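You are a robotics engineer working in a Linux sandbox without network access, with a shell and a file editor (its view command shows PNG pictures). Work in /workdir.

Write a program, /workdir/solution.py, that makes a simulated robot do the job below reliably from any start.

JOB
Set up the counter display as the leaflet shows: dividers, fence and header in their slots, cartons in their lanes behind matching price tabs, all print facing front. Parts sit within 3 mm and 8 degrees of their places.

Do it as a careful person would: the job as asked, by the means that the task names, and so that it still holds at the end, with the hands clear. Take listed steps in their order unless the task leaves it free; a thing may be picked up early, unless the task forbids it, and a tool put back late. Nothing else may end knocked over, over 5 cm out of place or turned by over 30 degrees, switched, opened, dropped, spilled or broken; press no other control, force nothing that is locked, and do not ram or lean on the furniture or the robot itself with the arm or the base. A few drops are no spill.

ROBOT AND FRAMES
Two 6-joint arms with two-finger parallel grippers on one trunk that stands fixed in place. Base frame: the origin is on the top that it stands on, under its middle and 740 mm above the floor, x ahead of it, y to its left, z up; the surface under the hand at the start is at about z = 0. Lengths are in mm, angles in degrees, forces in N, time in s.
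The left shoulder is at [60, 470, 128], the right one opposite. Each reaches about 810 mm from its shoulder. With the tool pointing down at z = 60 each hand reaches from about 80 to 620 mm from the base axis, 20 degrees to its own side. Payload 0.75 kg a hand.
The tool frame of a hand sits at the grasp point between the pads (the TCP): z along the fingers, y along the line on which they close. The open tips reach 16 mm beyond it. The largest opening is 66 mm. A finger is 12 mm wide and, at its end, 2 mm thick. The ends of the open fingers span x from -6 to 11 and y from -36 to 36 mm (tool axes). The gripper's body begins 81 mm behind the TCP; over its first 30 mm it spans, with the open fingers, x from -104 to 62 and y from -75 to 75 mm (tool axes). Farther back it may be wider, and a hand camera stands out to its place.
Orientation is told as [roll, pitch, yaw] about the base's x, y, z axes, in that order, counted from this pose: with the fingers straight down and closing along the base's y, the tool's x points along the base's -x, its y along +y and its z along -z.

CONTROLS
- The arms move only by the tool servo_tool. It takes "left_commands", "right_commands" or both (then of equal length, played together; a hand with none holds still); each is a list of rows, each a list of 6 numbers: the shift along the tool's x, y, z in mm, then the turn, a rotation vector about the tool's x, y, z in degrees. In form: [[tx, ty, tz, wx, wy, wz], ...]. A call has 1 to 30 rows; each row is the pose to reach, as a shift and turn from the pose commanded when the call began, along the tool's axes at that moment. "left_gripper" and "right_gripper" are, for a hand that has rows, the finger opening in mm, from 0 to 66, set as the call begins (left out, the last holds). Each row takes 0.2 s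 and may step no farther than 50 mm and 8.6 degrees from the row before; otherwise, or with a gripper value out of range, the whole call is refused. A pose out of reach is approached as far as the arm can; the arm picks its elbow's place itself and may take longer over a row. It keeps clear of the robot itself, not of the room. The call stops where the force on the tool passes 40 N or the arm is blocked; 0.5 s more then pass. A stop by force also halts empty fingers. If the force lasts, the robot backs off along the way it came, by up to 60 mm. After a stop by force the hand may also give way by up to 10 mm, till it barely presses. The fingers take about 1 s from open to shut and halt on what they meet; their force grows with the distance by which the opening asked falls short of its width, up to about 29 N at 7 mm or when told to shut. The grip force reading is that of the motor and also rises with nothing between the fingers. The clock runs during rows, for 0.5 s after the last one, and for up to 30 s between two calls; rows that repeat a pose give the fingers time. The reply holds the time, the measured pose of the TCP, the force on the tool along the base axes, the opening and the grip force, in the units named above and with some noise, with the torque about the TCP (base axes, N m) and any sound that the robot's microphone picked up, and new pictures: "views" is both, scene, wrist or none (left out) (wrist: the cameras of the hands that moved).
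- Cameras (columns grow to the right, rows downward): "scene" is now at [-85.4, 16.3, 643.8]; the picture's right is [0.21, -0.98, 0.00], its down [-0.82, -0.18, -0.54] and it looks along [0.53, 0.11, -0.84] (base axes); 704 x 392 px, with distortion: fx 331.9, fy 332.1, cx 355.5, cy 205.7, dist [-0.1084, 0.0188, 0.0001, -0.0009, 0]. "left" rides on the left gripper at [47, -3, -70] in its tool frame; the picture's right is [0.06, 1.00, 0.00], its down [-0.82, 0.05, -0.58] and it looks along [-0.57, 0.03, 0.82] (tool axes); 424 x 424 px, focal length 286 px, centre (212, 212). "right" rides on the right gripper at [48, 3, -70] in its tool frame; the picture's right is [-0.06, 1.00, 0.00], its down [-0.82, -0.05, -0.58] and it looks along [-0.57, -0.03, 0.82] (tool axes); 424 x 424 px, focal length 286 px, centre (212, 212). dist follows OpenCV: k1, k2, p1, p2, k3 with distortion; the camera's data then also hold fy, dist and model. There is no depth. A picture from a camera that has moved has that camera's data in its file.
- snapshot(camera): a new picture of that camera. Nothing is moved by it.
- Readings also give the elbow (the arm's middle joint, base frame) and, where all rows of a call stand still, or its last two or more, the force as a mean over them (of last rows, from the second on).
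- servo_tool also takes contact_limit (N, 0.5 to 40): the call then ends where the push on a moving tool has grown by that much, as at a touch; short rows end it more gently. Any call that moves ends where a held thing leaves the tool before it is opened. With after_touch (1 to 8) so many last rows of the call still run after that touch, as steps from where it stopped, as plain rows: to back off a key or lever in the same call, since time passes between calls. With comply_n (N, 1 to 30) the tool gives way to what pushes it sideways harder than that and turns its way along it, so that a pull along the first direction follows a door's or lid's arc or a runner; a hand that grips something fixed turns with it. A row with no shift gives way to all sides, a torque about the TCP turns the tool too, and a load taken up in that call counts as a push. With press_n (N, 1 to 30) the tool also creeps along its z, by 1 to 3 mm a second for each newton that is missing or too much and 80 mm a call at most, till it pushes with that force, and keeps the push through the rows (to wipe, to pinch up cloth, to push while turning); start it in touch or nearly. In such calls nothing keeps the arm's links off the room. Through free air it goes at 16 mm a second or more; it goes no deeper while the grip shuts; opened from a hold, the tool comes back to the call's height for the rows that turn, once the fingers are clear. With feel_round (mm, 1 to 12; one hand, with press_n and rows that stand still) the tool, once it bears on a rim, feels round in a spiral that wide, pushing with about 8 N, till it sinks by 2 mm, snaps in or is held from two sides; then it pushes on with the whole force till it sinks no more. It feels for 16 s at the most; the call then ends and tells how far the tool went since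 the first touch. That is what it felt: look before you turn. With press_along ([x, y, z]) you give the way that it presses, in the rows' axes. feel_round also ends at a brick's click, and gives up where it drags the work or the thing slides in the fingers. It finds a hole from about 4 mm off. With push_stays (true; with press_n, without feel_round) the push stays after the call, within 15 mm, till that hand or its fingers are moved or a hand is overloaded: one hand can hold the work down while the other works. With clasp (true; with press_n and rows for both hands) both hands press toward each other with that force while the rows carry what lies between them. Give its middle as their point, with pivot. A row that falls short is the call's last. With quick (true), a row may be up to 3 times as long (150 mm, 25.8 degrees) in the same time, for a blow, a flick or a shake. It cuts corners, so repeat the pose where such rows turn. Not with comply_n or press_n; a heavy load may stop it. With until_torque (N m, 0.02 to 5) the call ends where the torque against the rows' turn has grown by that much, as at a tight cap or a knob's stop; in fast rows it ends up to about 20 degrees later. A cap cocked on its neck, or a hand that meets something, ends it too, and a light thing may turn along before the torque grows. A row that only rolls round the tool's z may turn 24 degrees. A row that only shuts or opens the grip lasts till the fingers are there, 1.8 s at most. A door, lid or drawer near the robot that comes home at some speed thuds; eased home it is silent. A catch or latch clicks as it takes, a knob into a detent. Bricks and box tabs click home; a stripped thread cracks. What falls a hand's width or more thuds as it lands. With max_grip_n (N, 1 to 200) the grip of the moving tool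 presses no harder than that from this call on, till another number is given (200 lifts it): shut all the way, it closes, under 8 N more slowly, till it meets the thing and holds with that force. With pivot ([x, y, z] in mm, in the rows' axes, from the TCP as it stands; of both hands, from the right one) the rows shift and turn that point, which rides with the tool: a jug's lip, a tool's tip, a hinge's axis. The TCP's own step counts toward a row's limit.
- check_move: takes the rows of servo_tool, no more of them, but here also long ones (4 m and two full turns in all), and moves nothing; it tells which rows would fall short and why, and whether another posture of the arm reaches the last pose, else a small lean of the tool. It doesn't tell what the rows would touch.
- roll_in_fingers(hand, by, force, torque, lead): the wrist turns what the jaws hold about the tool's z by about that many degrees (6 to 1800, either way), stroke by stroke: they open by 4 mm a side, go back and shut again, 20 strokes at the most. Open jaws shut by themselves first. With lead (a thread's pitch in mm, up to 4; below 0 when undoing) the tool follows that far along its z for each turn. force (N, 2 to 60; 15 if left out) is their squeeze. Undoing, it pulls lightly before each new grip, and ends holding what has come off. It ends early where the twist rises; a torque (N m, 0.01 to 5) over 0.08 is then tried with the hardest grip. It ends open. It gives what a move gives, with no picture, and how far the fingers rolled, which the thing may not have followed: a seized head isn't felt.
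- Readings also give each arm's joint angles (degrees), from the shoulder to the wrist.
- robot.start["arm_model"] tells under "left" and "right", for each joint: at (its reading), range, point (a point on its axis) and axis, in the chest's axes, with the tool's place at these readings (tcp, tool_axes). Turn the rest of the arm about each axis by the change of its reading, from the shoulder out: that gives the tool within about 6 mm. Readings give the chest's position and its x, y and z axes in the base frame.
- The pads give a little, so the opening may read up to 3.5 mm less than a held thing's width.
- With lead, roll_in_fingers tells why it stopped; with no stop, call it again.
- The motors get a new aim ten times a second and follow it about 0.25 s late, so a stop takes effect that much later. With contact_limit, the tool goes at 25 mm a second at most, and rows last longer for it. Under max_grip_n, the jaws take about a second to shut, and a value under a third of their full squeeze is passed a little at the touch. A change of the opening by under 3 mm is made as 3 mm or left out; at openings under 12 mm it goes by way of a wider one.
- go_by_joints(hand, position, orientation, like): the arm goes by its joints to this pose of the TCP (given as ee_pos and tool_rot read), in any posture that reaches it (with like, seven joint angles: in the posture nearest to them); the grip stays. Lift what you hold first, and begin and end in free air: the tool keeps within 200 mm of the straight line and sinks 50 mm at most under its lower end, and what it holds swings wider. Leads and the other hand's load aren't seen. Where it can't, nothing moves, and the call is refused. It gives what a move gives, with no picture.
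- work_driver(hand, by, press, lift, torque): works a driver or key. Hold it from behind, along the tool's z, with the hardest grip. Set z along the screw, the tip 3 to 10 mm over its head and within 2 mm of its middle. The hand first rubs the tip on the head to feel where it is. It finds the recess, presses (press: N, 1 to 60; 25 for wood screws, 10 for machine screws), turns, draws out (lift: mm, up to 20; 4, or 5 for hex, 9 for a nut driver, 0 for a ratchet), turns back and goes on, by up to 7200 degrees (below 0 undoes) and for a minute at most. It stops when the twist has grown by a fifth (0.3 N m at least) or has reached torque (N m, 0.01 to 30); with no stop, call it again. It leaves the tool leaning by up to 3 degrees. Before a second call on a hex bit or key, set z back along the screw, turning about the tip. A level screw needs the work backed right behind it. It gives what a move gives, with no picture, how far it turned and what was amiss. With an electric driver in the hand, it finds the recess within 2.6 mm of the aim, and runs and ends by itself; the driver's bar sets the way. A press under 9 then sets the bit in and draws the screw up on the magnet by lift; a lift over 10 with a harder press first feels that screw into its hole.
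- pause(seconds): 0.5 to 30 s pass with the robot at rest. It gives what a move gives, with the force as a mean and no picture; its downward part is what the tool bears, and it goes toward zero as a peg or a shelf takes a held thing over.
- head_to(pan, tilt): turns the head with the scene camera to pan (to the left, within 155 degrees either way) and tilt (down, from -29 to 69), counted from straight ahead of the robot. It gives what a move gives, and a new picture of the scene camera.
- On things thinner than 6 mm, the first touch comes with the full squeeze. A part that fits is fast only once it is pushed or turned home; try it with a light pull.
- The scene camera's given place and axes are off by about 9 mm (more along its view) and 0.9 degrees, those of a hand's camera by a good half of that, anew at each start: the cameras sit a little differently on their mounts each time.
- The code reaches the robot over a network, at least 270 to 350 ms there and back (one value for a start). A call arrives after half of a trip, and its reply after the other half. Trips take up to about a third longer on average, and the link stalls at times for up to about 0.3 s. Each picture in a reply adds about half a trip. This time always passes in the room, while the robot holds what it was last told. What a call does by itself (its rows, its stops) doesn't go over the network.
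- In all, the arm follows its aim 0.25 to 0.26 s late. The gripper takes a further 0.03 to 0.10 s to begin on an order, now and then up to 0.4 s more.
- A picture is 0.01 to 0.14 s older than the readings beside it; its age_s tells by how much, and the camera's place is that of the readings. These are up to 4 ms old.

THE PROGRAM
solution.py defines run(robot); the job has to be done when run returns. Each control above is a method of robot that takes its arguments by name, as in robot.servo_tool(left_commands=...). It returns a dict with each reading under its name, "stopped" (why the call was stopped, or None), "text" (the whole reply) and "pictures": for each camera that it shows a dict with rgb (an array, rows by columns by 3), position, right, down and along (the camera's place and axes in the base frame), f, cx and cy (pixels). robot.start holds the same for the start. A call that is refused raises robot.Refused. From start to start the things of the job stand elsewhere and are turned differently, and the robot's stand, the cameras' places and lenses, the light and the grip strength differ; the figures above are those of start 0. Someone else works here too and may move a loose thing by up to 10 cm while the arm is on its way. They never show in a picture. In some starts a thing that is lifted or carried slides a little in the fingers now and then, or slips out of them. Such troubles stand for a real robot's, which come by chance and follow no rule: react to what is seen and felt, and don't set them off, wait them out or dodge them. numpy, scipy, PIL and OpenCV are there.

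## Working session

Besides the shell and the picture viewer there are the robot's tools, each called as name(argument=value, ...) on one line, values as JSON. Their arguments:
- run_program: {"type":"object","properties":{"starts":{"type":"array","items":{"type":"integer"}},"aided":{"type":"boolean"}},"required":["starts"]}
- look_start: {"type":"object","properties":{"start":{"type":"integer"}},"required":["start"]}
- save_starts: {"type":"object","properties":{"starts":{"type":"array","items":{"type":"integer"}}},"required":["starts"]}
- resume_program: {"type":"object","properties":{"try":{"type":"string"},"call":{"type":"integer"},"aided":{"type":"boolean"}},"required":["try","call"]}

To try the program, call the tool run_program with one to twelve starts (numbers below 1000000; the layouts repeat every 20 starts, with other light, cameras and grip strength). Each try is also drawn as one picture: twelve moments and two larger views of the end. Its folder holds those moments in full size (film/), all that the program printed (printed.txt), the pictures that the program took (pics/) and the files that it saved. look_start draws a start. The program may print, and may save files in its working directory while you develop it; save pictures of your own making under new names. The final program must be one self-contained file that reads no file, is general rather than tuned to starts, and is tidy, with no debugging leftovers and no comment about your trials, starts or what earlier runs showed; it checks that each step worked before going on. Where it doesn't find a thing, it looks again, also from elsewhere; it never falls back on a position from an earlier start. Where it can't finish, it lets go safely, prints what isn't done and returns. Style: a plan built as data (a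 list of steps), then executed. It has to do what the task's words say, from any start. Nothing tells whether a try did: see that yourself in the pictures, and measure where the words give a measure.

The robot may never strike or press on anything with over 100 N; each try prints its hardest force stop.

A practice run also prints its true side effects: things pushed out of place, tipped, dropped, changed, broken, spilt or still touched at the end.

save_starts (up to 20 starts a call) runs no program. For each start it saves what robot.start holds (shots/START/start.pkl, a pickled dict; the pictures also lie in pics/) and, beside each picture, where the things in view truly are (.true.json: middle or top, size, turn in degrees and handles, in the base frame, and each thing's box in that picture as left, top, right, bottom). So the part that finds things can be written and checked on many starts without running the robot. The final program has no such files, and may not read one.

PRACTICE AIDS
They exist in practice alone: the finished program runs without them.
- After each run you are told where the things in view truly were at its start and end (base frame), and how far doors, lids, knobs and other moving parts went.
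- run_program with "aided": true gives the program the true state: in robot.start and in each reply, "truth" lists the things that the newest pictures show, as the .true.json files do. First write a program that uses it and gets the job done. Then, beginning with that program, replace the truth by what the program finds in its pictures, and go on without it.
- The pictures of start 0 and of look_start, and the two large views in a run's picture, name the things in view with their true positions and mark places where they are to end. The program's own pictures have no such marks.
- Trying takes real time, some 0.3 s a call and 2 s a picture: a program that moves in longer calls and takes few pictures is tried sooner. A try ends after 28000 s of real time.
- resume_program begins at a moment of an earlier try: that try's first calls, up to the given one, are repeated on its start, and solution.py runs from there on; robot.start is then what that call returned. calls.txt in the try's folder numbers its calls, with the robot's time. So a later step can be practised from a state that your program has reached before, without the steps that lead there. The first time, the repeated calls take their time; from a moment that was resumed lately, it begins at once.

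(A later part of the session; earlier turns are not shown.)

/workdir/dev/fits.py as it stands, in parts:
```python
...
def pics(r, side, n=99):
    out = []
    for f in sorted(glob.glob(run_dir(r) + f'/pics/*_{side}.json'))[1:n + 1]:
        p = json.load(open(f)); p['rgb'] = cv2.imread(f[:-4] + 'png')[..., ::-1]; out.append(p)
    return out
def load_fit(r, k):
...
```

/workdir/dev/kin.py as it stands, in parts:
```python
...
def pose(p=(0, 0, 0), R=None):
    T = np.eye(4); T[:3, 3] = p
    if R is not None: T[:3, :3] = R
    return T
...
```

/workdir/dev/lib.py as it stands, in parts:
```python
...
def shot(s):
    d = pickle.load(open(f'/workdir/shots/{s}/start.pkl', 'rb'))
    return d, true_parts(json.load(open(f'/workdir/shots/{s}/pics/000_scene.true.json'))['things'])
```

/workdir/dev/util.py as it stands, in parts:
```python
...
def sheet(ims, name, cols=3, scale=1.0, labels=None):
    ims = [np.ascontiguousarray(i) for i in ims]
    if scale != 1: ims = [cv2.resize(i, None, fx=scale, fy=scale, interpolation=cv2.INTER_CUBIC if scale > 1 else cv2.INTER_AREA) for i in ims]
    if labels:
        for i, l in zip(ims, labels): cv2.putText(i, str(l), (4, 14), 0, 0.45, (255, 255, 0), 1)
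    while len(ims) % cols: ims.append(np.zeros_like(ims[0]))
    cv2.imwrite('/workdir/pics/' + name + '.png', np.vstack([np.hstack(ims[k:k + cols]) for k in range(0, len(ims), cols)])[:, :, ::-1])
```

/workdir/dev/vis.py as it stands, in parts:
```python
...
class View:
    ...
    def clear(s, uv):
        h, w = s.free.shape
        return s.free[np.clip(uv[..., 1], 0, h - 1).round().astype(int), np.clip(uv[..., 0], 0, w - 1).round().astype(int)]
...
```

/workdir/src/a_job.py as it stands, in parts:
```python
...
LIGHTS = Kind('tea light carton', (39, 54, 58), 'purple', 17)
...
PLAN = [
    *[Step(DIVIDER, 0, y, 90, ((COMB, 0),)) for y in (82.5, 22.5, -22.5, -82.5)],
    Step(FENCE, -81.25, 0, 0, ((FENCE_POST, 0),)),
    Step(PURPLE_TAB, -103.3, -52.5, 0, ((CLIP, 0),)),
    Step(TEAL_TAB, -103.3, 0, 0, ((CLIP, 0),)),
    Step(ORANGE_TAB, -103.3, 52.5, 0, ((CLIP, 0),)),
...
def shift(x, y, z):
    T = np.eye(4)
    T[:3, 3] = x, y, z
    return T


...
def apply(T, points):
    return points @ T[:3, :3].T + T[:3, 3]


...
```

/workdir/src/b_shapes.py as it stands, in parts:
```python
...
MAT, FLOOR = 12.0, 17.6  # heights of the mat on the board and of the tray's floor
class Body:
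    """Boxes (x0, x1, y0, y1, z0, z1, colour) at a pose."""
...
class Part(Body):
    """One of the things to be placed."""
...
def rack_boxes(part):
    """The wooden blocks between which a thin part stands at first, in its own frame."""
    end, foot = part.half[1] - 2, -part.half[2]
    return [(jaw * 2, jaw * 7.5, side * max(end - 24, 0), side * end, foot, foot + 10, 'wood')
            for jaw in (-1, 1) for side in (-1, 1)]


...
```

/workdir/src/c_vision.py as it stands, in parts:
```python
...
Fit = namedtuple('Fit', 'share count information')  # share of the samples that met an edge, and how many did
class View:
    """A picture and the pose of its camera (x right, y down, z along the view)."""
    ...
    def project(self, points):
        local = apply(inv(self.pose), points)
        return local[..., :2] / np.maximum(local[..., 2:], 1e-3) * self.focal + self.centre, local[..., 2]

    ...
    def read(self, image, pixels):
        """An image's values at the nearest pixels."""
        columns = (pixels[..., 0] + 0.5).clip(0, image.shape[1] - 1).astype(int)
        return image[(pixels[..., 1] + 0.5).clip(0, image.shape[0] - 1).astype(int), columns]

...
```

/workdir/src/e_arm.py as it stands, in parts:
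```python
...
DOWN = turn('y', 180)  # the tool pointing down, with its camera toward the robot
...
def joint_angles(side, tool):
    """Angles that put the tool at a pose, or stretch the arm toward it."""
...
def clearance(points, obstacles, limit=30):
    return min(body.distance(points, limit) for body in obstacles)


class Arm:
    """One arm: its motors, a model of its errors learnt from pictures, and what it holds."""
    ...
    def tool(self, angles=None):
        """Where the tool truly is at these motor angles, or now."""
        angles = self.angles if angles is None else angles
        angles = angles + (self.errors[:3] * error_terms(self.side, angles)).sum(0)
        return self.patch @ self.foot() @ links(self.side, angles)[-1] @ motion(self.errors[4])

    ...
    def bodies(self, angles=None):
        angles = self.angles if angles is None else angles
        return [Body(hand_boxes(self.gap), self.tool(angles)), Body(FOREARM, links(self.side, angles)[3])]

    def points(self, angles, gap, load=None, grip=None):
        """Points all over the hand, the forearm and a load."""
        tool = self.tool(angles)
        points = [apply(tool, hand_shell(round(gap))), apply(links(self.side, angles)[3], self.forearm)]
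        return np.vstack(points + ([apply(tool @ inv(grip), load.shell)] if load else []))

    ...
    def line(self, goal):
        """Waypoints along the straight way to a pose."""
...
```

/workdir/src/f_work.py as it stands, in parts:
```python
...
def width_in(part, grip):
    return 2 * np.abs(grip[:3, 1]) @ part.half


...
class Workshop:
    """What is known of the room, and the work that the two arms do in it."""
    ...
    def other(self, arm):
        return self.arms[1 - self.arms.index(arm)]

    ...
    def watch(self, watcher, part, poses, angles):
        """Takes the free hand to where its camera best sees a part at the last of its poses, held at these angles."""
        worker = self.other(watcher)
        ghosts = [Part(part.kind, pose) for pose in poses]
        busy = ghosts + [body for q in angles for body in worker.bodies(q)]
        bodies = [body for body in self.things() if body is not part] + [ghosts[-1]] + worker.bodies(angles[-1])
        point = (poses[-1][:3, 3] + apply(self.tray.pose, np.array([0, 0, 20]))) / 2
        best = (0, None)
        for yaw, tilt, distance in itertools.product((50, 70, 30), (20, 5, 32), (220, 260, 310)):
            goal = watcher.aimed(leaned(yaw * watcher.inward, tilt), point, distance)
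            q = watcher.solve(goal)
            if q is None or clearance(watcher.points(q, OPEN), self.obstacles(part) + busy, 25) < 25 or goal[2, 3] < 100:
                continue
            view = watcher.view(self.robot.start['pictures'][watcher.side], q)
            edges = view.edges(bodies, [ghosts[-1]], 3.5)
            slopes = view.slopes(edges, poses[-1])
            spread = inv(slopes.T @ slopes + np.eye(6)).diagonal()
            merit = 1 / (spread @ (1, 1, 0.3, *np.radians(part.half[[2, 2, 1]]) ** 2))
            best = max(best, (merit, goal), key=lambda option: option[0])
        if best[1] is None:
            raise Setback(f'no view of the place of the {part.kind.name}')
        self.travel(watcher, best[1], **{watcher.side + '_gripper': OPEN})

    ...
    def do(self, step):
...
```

run_program(starts=[60,61,64,72,73])

```text
start 60: the program ran to its end; ended at 315 s after 166 calls; force stops 0; side effects: display fence is still touched; picture: runs/011_start60/film.png
truly, at the start (base frame, mm): lane divider middle [320.0, -165.0, 30.0], turned 0.0 degrees; lane divider middle [320.0, -220.0, 30.0], turned 0.0 degrees; lane divider middle [320.0, -275.0, 30.0], turned 0.0 degrees; lane divider middle [320.0, -330.0, 30.0], turned 0.0 degrees; front fence middle [195.0, -250.0, 30.0], turned -90.0 degrees; header panel middle [441.0, -280.0, 82.0], turned -90.0 degrees; orange price tab middle [190.0, 345.0, 28.0], turned -90.0 degrees; peg carton middle [262.0, 350.0, 41.0], turned -87.0 degrees; peg carton middle [262.0, 262.0, 41.0], turned -92.0 degrees; peg carton middle [262.0, 174.0, 41.0], turned -89.0 degrees; teal price tab middle [190.0, 260.0, 28.0], turned -90.0 degrees; straw carton middle [422.0, 350.0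, 60.0], turned -92.0 degrees; straw carton middle [422.0, 262.0, 60.0], turned -89.0 degrees; purple price tab middle [190.0, 175.0, 28.0], turned -90.0 degrees; tea light carton middle [340.0, 350.0, 41.0], turned -89.0 degrees; tea light carton middle [340.0, 262.0, 41.0], turned -87.0 degrees
truly, at the end (base frame, mm): lane divider middle [295.0, 88.0, 36.0], turned 0.0 degrees; lane divider middle [295.0, 28.0, 36.0], turned 0.0 degrees; lane divider middle [295.0, -18.0, 36.0], turned 0.0 degrees; lane divider middle [296.0, -78.0, 36.0], turned 0.0 degrees; front fence middle [263.0, -403.0, 223.0], turned 180.0 degrees; header panel middle [441.0, -280.0, 82.0], turned -90.0 degrees; orange price tab middle [190.0, 345.0, 28.0], turned -90.0 degrees; peg carton middle [262.0, 350.0, 41.0], turned -87.0 degrees; peg carton middle [262.0, 262.0, 41.0], turned -92.0 degrees; peg carton middle [262.0, 174.0, 41.0], turned -89.0 degrees; teal price tab middle [190.0, 260.0, 28.0], turned -90.0 degrees; straw carton middle [422.0, 350.0, 60.0], turned -92.0 degrees; straw carton middle [422.0, 262.0, 60.0], turned -89.0 degrees; purple price tab middle [190.0, 175.0, 28.0], turned -90.0 degrees; tea light carton middle [340.0, 350.0, 41.0], turned -89.0 degrees; tea light carton middle [340.0, 262.0, 41.0], turned -87.0 degrees
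fence: no view of the place of the fence
Not done: Step(kind=Kind(name='fence', size=(3, 196, 36), colour='red', bite=18), x=-81.25, y=0, yaw=0, gates=((20.0, 0),))
cpu 22 real 344

start 61: the program ran to its end; ended at 319 s after 160 calls; force stops 0; side effects: display fence is still touched; picture: runs/011_start61/film.png
truly, at the start (base frame, mm): lane divider middle [370.0, -215.0, 30.0], turned 0.0 degrees; lane divider middle [370.0, -270.0, 30.0], turned 0.0 degrees; lane divider middle [370.0, -325.0, 30.0], turned 0.0 degrees; lane divider middle [370.0, -380.0, 30.0], turned 0.0 degrees; front fence middle [245.0, -300.0, 30.0], turned -90.0 degrees; header panel middle [491.0, -330.0, 82.0], turned -90.0 degrees; orange price tab middle [240.0, 295.0, 28.0], turned -90.0 degrees; peg carton middle [312.0, 300.0, 41.0], turned -87.0 degrees; peg carton middle [312.0, 212.0, 41.0], turned -92.0 degrees; peg carton middle [312.0, 124.0, 41.0], turned -89.0 degrees; teal price tab middle [240.0, 210.0, 28.0], turned -90.0 degrees; straw carton middle [472.0, 300.0, 60.0], turned -92.0 degrees; straw carton middle [472.0, 212.0, 60.0], turned -89.0 degrees; purple price tab middle [240.0, 125.0, 28.0], turned -90.0 degrees; tea light carton middle [390.0, 300.0, 41.0], turned -89.0 degrees; tea light carton middle [390.0, 212.0, 41.0], turned -87.0 degrees
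truly, at the end (base frame, mm): lane divider middle [346.0, 37.0, 36.0], turned 0.0 degrees; lane divider middle [345.0, -22.0, 36.0], turned 0.0 degrees; lane divider middle [345.0, -67.0, 36.0], turned 0.0 degrees; lane divider middle [346.0, -127.0, 36.0], turned 0.0 degrees; front fence middle [264.0, -420.0, 218.0], turned -180.0 degrees; header panel middle [491.0, -330.0, 82.0], turned -90.0 degrees; orange price tab middle [240.0, 295.0, 28.0], turned -90.0 degrees; peg carton middle [312.0, 300.0, 41.0], turned -87.0 degrees; peg carton middle [312.0, 212.0, 41.0], turned -92.0 degrees; peg carton middle [312.0, 124.0, 41.0], turned -89.0 degrees; teal price tab middle [240.0, 210.0, 28.0], turned -90.0 degrees; straw carton middle [472.0, 300.0, 60.0], turned -92.0 degrees; straw carton middle [472.0, 212.0, 60.0], turned -89.0 degrees; purple price tab middle [240.0, 125.0, 28.0], turned -90.0 degrees; tea light carton middle [390.0, 300.0, 41.0], turned -89.0 degrees; tea light carton middle [390.0, 212.0, 41.0], turned -87.0 degrees
fence: no view of the place of the fence
Not done: Step(kind=Kind(name='fence', size=(3, 196, 36), colour='red', bite=18), x=-81.25, y=0, yaw=0, gates=((20.0, 0),))
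cpu 21 real 353

start 64: the program ran to its end; ended at 300 s after 146 calls; force stops 0; side effects: display fence is still touched; picture: runs/011_start64/film.png
truly, at the start (base frame, mm): lane divider middle [370.0, -215.0, 30.0], turned 0.0 degrees; lane divider middle [370.0, -270.0, 30.0], turned 0.0 degrees; lane divider middle [370.0, -325.0, 30.0], turned 0.0 degrees; lane divider middle [370.0, -380.0, 30.0], turned 0.0 degrees; front fence middle [245.0, -300.0, 30.0], turned -90.0 degrees; header panel middle [494.0, -330.0, 82.0], turned -90.0 degrees; orange price tab middle [240.0, 295.0, 28.0], turned -90.0 degrees; peg carton middle [310.0, 309.0, 41.0], turned 87.0 degrees; peg carton middle [312.0, 212.0, 41.0], turned -92.0 degrees; peg carton middle [312.0, 124.0, 41.0], turned -89.0 degrees; teal price tab middle [240.0, 210.0, 28.0], turned -90.0 degrees; straw carton middle [472.0, 300.0, 60.0], turned -92.0 degrees; straw carton middle [472.0, 212.0, 60.0], turned -89.0 degrees; purple price tab middle [240.0, 125.0, 28.0], turned -90.0 degrees; tea light carton middle [390.0, 300.0, 41.0], turned -89.0 degrees; tea light carton middle [390.0, 212.0, 41.0], turned -87.0 degrees
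truly, at the end (base frame, mm): lane divider middle [346.0, 38.0, 36.0], turned 0.0 degrees; lane divider middle [345.0, -23.0, 36.0], turned 0.0 degrees; lane divider middle [346.0, -67.0, 36.0], turned 0.0 degrees; lane divider middle [346.0, -127.0, 36.0], turned 0.0 degrees; front fence middle [265.0, -432.0, 225.0], turned 180.0 degrees; header panel middle [494.0, -330.0, 82.0], turned -90.0 degrees; orange price tab middle [240.0, 295.0, 28.0], turned -90.0 degrees; peg carton middle [310.0, 309.0, 41.0], turned 87.0 degrees; peg carton middle [312.0, 212.0, 41.0], turned -92.0 degrees; peg carton middle [312.0, 124.0, 41.0], turned -89.0 degrees; teal price tab middle [240.0, 210.0, 28.0], turned -90.0 degrees; straw carton middle [472.0, 300.0, 60.0], turned -92.0 degrees; straw carton middle [472.0, 212.0, 60.0], turned -89.0 degrees; purple price tab middle [240.0, 125.0, 28.0], turned -90.0 degrees; tea light carton middle [390.0, 300.0, 41.0], turned -89.0 degrees; tea light carton middle [390.0, 212.0, 41.0], turned -87.0 degrees
fence: no view of the place of the fence
Not done: Step(kind=Kind(name='fence', size=(3, 196, 36), colour='red', bite=18), x=-81.25, y=0, yaw=0, gates=((20.0, 0),))
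cpu 20 real 330

start 72: the program ran to its end; ended at 305 s after 158 calls; force stops 0; side effects: display fence is still touched; picture: runs/011_start72/film.png
truly, at the start (base frame, mm): lane divider middle [370.0, -265.0, 30.0], turned 0.0 degrees; lane divider middle [370.0, -320.0, 30.0], turned 0.0 degrees; lane divider middle [370.0, -375.0, 30.0], turned 0.0 degrees; lane divider middle [370.0, -430.0, 30.0], turned 0.0 degrees; front fence middle [245.0, -350.0, 30.0], turned -90.0 degrees; header panel middle [494.0, -380.0, 82.0], turned -90.0 degrees; orange price tab middle [240.0, 245.0, 28.0], turned -90.0 degrees; peg carton middle [318.0, 259.0, 41.0], turned 95.0 degrees; peg carton middle [307.0, 176.0, 41.0], turned 10.0 degrees; peg carton middle [312.0, 74.0, 41.0], turned -89.0 degrees; teal price tab middle [240.0, 160.0, 28.0], turned -90.0 degrees; straw carton middle [472.0, 250.0, 60.0], turned -92.0 degrees; straw carton middle [472.0, 162.0, 60.0], turned -89.0 degrees; purple price tab middle [240.0, 75.0, 28.0], turned -90.0 degrees; tea light carton middle [390.0, 250.0, 41.0], turned -89.0 degrees; tea light carton middle [390.0, 162.0, 41.0], turned -87.0 degrees
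truly, at the end (base frame, mm): lane divider middle [345.0, -12.0, 36.0], turned 0.0 degrees; lane divider middle [346.0, -72.0, 36.0], turned 0.0 degrees; lane divider middle [345.0, -117.0, 36.0], turned 0.0 degrees; lane divider middle [346.0, -177.0, 36.0], turned 0.0 degrees; front fence middle [239.0, -415.0, 226.0], turned 180.0 degrees; header panel middle [494.0, -380.0, 82.0], turned -90.0 degrees; orange price tab middle [240.0, 245.0, 28.0], turned -90.0 degrees; peg carton middle [318.0, 259.0, 41.0], turned 95.0 degrees; peg carton middle [307.0, 176.0, 41.0], turned 10.0 degrees; peg carton middle [312.0, 74.0, 41.0], turned -89.0 degrees; teal price tab middle [240.0, 160.0, 28.0], turned -90.0 degrees; straw carton middle [472.0, 250.0, 60.0], turned -92.0 degrees; straw carton middle [472.0, 162.0, 60.0], turned -89.0 degrees; purple price tab middle [240.0, 75.0, 28.0], turned -90.0 degrees; tea light carton middle [390.0, 250.0, 41.0], turned -89.0 degrees; tea light carton middle [390.0, 162.0, 41.0], turned -87.0 degrees
fence: no view of the place of the fence
Not done: Step(kind=Kind(name='fence', size=(3, 196, 36), colour='red', bite=18), x=-81.25, y=0, yaw=0, gates=((20.0, 0),))
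cpu 21 real 361

start 73: the program ran to its end; ended at 297 s after 150 calls; force stops 0; side effects: display fence is still touched; picture: runs/011_start73/film.png
truly, at the start (base frame, mm): lane divider middle [370.0, -165.0, 30.0], turned 0.0 degrees; lane divider middle [370.0, -220.0, 30.0], turned 0.0 degrees; lane divider middle [370.0, -275.0, 30.0], turned 0.0 degrees; lane divider middle [370.0, -330.0, 30.0], turned 0.0 degrees; front fence middle [245.0, -250.0, 30.0], turned -90.0 degrees; header panel middle [494.0, -280.0, 82.0], turned -90.0 degrees; orange price tab middle [240.0, 345.0, 28.0], turned -90.0 degrees; peg carton middle [312.0, 350.0, 41.0], turned -87.0 degrees; peg carton middle [312.0, 262.0, 41.0], turned -92.0 degrees; peg carton middle [312.0, 174.0, 41.0], turned -89.0 degrees; teal price tab middle [240.0, 260.0, 28.0], turned -90.0 degrees; straw carton middle [472.0, 350.0, 60.0], turned -92.0 degrees; straw carton middle [472.0, 262.0, 60.0], turned -89.0 degrees; purple price tab middle [240.0, 175.0, 28.0], turned -90.0 degrees; tea light carton middle [382.0, 365.0, 41.0], turned 93.0 degrees; tea light carton middle [390.0, 262.0, 41.0], turned -87.0 degrees
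truly, at the end (base frame, mm): lane divider middle [344.0, 88.0, 36.0], turned 0.0 degrees; lane divider middle [345.0, 28.0, 36.0], turned 0.0 degrees; lane divider middle [345.0, -17.0, 36.0], turned 0.0 degrees; lane divider middle [345.0, -78.0, 36.0], turned 0.0 degrees; front fence middle [269.0, -426.0, 222.0], turned -179.0 degrees; header panel middle [494.0, -280.0, 82.0], turned -90.0 degrees; orange price tab middle [240.0, 345.0, 28.0], turned -90.0 degrees; peg carton middle [312.0, 350.0, 41.0], turned -87.0 degrees; peg carton middle [312.0, 262.0, 41.0], turned -92.0 degrees; peg carton middle [312.0, 174.0, 41.0], turned -89.0 degrees; teal price tab middle [240.0, 260.0, 28.0], turned -90.0 degrees; straw carton middle [472.0, 350.0, 60.0], turned -92.0 degrees; straw carton middle [472.0, 262.0, 60.0], turned -89.0 degrees; purple price tab middle [240.0, 175.0, 28.0], turned -90.0 degrees; tea light carton middle [382.0, 365.0, 41.0], turned 93.0 degrees; tea light carton middle [390.0, 262.0, 41.0], turned -87.0 degrees
fence: no view of the place of the fence
Not done: Step(kind=Kind(name='fence', size=(3, 196, 36), colour='red', bite=18), x=-81.25, y=0, yaw=0, gates=((20.0, 0),))
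cpu 21 real 333
```

```bash
cd /workdir && python - <<'E'
s=open('src/f_work.py').read()
s=s.replace("itertools.product((50, 70, 30), (20, 5, 32), (220, 260, 310))","itertools.product((10, 30, 50, 70), (5, 20, 35), (220, 260, 310, 370))")
s=s.replace("point = (poses[-1][:3, 3] + apply(self.tray.pose, np.array([0, 0, 20]))) / 2","point = 0.7 * poses[-1][:3, 3] + 0.3 * self.tray.pose[:3, 3]")
open('src/f_work.py','w').write(s)
E
cat > dev/dry.py <<'E'
from fits import *
G = globals(); import lib; L = lib.__dict__
OFF = lambda s: {0:(0,0),9:(0,0),12:(50,-100),13:(50,0),17:(50,0)}.get(s % 20,(50,-50))
class Fake:
    class Refused(Exception): pass
def make(s):
    d, parts = shot(s % 20); r = Fake(); r.start = d
    w = Workshop(r); off = OFF(s)
    for b in (w.tray,w.board,w.table,w.leaflet): b.pose = shift(295.3+off[0],5+off[1],FLOOR)
    parts.append(Part(LIGHTS, shift(340+off[0],174+off[1],41)))
    w.loose = parts
    for p in parts:
        p.faced = True
        if p.thin: p.rack = Body(rack_boxes(p), p.pose); w.racks.append(p.rack)
    return w
LOG = []
def send(self, poses, **o):
    if self.side + '_gripper' in o: self.gap = o[self.side + '_gripper']
    for p in poses[::2] + poses[-1:]:
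        self.aim = self.reading = p; self.angles = joint_angles(self.side, p)
        if self.load: self.load.pose = self.tool() @ inv(self.grip)
        if W.other(self): LOG.append(clearance(self.points(self.angles, self.gap, self.load, self.grip), W.other(self).bodies(), 30))
    W.rows += len(poses) + 4
Arm.send = send
def set_gap(self, gap, force=200, rows=1): self.gap = gap or W.width
Arm.set_gap = set_gap
Arm.picture = lambda self: self.robot.start['pictures'][self.side]
L['PLAY'] = np.zeros(6)
L['fit_body'] = lambda *a, **k: Fit(1, 100, np.eye(6))
Workshop.look_around = lambda self: None
Workshop.sight = lambda self, arm: None
Workshop.survey = lambda self, *a: None
def wrap(cls, name, before=None, after=None):
    old = getattr(cls, name)
    def new(self, *a, **k):
        if before: before(self, *a, **k)
        r = old(self, *a, **k)
        if after: after(self, r, *a, **k)
        return r
    setattr(cls, name, new)
def gd(g): return 'y%.0f t%.0f' % (np.degrees(np.arctan2(-g[0, 1], g[1, 1])), np.degrees(np.arcsin(g[2, 0])))
def on_pick(w, part, leg):
    w.width = width_in(part, leg.grip)
    print('\n  %s %s %s c%.0f %s' % (part.kind.name, leg.arm.side[0], gd(leg.grip), leg.cost, '' if isinstance(leg.stop, Step) else leg.stop[:2, 3].round()), end='')
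wrap(Workshop, 'pick', on_pick)
wrap(Workshop, 'watch', after=lambda w, r, a, *k: print(' | watch', a.tool()[:3, 3].round(), gd(a.tool()), end=''))
if __name__ == '__main__':
  for s in map(int, sys.argv[1:]):
    W = make(s); W.rows = 0; LOG.clear(); t = time.time(); print('\nlayout', s, end='')
    for a in W.arms: a.send([shift(260, -420 * a.inward, 240) @ DOWN])
    for step in PLAN:
        if not W.do(step): print('FAILED', step.kind.name); break
    print('\n  arm-arm %.0f rows %d cpu %.0f' % (min(LOG), W.rows, time.time() - t))
E
cd dev && python dry.py 1 2>&1 | sed 's/  */ /g; s/\[ /[/g' | tail -30
```

```text
layout 1
 divider r y90 t30 c9 | watch [255. 230. 207.] y-70 t-20
 divider r y-90 t-20 c6 | watch [255. 188. 207.] y-70 t-20
 divider r y-90 t-20 c6 | watch [274. 111. 172.] y-70 t-20
 divider r y-90 t-20 c7 | watch [283. 51. 103.] y-70 t-35
 fence r y90 t-0 c12 | watch [146. 113. 124.] y-50 t-35
 purple tab l y-90 t-20 c33 | watch [66. -190. 204.] y30 t-20
 teal tab l y-90 t-10 c26 | watch [66. -153. 204.] y30 t-20
 orange tab l y-90 t-0 c20 | watch [36. -133. 138.] y30 t-35
 tea light carton l y-0 t-0 c40 [130. 0.]
 tea light carton r y-0 t-0 c10 tea light carton: no view of the tea light carton

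 tea light carton r y-0 t-0 c10 tea light carton: no view of the tea light carton

 tea light carton r y-0 t-0 c10 tea light carton: no view of the tea light carton

 tea light carton r y-0 t-0 c10 tea light carton: no view of the tea light carton

 tea light carton r y-0 t-0 c10 tea light carton: no view of the tea light carton
FAILED tea light carton

 arm-arm 26 rows 1587 cpu 9
```

```bash
cd /workdir/dev && cat > t8.py <<'E'
from fits import *
ims=[]
for r in ('11.60','11.61','11.72','11.73','9.32','10.49'):
    p=pics(r,'scene',2)[1]; d,views,bodies,tg=load_fit(r,1); v=View(p,views[0].pose); print(r,v.pose[:3,3].round())
    X,Y=np.meshgrid(np.arange(560,-140,-2.),np.arange(700,-700,-2.),indexing='ij')
    im=cv2.remap(v.image,v.project(np.stack([X,Y,0*X],-1))[0].astype(np.float32),None,cv2.INTER_LINEAR).clip(0,255).astype(np.uint8)
    for x in (0,100,200): cv2.line(im,(0,(560-x)//2),(700,(560-x)//2),(0,255,0),1)
    for y in (-100,100): cv2.line(im,((700-y)//2,150),((700-y)//2,350),(0,255,0),1)
    ims.append(im)
sheet(ims,'f',2)
E
python t8.py
```

```text
11.60 [-100.   -6.  657.]
11.61 [-85.  -4. 642.]
11.72 [-61.  -6. 629.]
11.73 [-83.   2. 638.]
9.32 [-84.   2. 652.]
10.49 [-87.   0. 643.]
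```

View /workdir/pics/f.png

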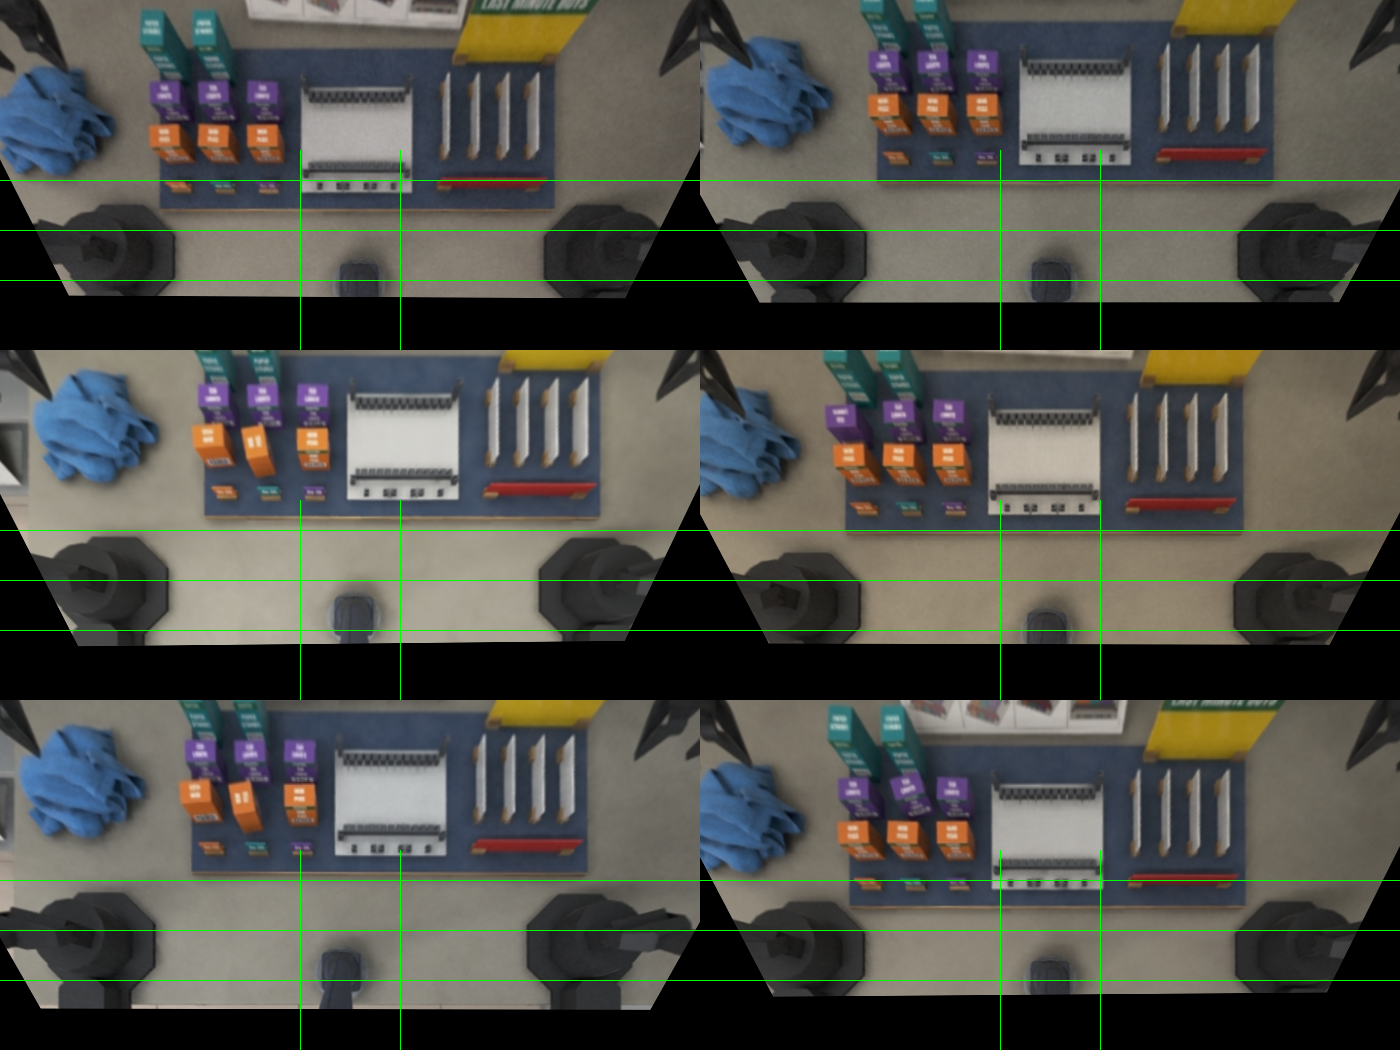

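```bash
cd /workdir; ls; wc -l src/*; cat build.sh; cat src/a_job.py
```

```text
build.sh
dev
pics
runs
shots
solution.py
src
start0
  111 src/a_job.py
  128 src/b_shapes.py
  185 src/c_vision.py
  169 src/d_find.py
  269 src/e_arm.py
  480 src/f_work.py
   75 src/z_dev.py
 1417 total
#!/bin/bash
# build.sh [final] [extra python]
cd /workdir
if [ "$1" = final ]; then cat src/[a-y]_*.py > solution.py; else cat src/[a-z]_*.py > solution.py; echo "$1" >> solution.py; fi
python -c "import ast;ast.parse(open('solution.py').read())" && wc -l solution.py
"""Sets up the counter display that the leaflet shows, with two arms.

Everything in the room is modelled as boxes. The head camera finds the tray and the loose parts; each arm then
learns its own errors from pictures of the tray. A part is looked at closely before it is gripped, measured again
in the hand over its place while the other hand's camera watches, eased in by feel, and checked when it stands free.

Lengths are in mm and angles in degrees. A pose is a 4 x 4 matrix, in the base frame unless said otherwise.
"""
import itertools
from collections import namedtuple
from functools import cached_property, lru_cache

import cv2
import numpy as np
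from numpy.linalg import inv, norm
from scipy import ndimage
from scipy.spatial.transform import Rotation

# ------------------------------------------------------------------------------------------------------- the job

# A part's own frame is in its middle; its print faces -x and z is up. Bite is how far down the fingers take it.
Kind = namedtuple('Kind', 'name size colour bite')
DIVIDER = Kind('divider', (3, 143, 36), 'white', 22)
FENCE = Kind('fence', (3, 196, 36), 'red', 18)
HEADER = Kind('header', (3, 196, 140), 'yellow', 27)
ORANGE_TAB = Kind('orange tab', (3, 38, 32), 'orange', 16)
TEAL_TAB = Kind('teal tab', (3, 38, 32), 'teal', 16)
PURPLE_TAB = Kind('purple tab', (3, 38, 32), 'purple', 16)
PEGS = Kind('peg carton', (39, 54, 58), 'orange', 17)
STRAWS = Kind('straw carton', (59, 39, 95), 'teal', 24)
LIGHTS = Kind('tea light carton', (39, 54, 58), 'purple', 17)

# A step puts one part at x, y and yaw in the tray's frame. Its gates are the rims that the part has to pass on
# the way down: the rim's height over the tray's floor, and how far along x the part keeps off its place there.
Step = namedtuple('Step', 'kind x y yaw gates')
COMB, FENCE_POST, HEADER_POST, CLIP, LANE = 13.7, 20.0, 40.0, 12.7, 36.0
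INTO_LANE = ((LANE, -5), (COMB, 0))
PLAN = [
    *[Step(DIVIDER, 0, y, 90, ((COMB, 0),)) for y in (82.5, 22.5, -22.5, -82.5)],
    Step(FENCE, -81.25, 0, 0, ((FENCE_POST, 0),)),
    Step(PURPLE_TAB, -103.3, -52.5, 0, ((CLIP, 0),)),
    Step(TEAL_TAB, -103.3, 0, 0, ((CLIP, 0),)),
    Step(ORANGE_TAB, -103.3, 52.5, 0, ((CLIP, 0),)),
    *[Step(LIGHTS, x, -52.5, 0, INTO_LANE) for x in (40.3, 0, -40.3)],
    *[Step(PEGS, x, 52.5, 0, INTO_LANE) for x in (40.3, 0, -40.3)],
    *[Step(STRAWS, x, 0, 0, INTO_LANE) for x in (30.2, -30.2)],
    Step(HEADER, 82.3, 0, 0, ((HEADER_POST, 0),)),
]


class Setback(Exception):
    """Something did not go as planned; the step is tried again from a fresh look."""


# --------------------------------------------------------------------------------------------------------- poses

def shift(x, y, z):
    T = np.eye(4)
    T[:3, 3] = x, y, z
    return T


def turn(axis, angle):
    """Turn about the axis 'x', 'y' or 'z'."""
    i, j = {'x': (1, 2), 'y': (2, 0), 'z': (0, 1)}[axis]
    T = np.eye(4)
    T[i, i] = T[j, j] = np.cos(np.radians(angle))
    T[j, i] = np.sin(np.radians(angle))
    T[i, j] = -T[j, i]
    return T


def motion(numbers):
    """The pose for a shift and a rotation vector, or the poses for rows of them."""
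    numbers = np.asarray(numbers, float)
    T = np.tile(np.eye(4), numbers.shape[:-1] + (1, 1))
    T[..., :3, 3] = numbers[..., :3]
    T[..., :3, :3] = Rotation.from_rotvec(numbers[..., 3:], degrees=True).as_matrix()
    return T


def six(T):
    """Shift and rotation vector of a pose."""
    return np.r_[T[:3, 3], Rotation.from_matrix(T[:3, :3]).as_rotvec(degrees=True)]


def apply(T, points):
    return points @ T[:3, :3].T + T[:3, 3]


def apart(A, B):
    """Distance and angle between two poses."""
    d = six(inv(A) @ B)
    return norm(d[:3]), norm(d[3:])


def up(T, height):
    return shift(0, 0, height) @ T


def turn_of(T):
    """A pose without its shift."""
    return shift(*-T[:3, 3]) @ T


def grid(*ranges):
    """All combinations of values; each range is (reach to either side, step), or 0 for none."""
    axes = [np.arange(-(r[0] // r[1]), r[0] // r[1] + 1) * r[1] if r else [0] for r in ranges]
    return np.stack(np.meshgrid(*axes, indexing='ij'), -1).reshape(-1, len(ranges))
```

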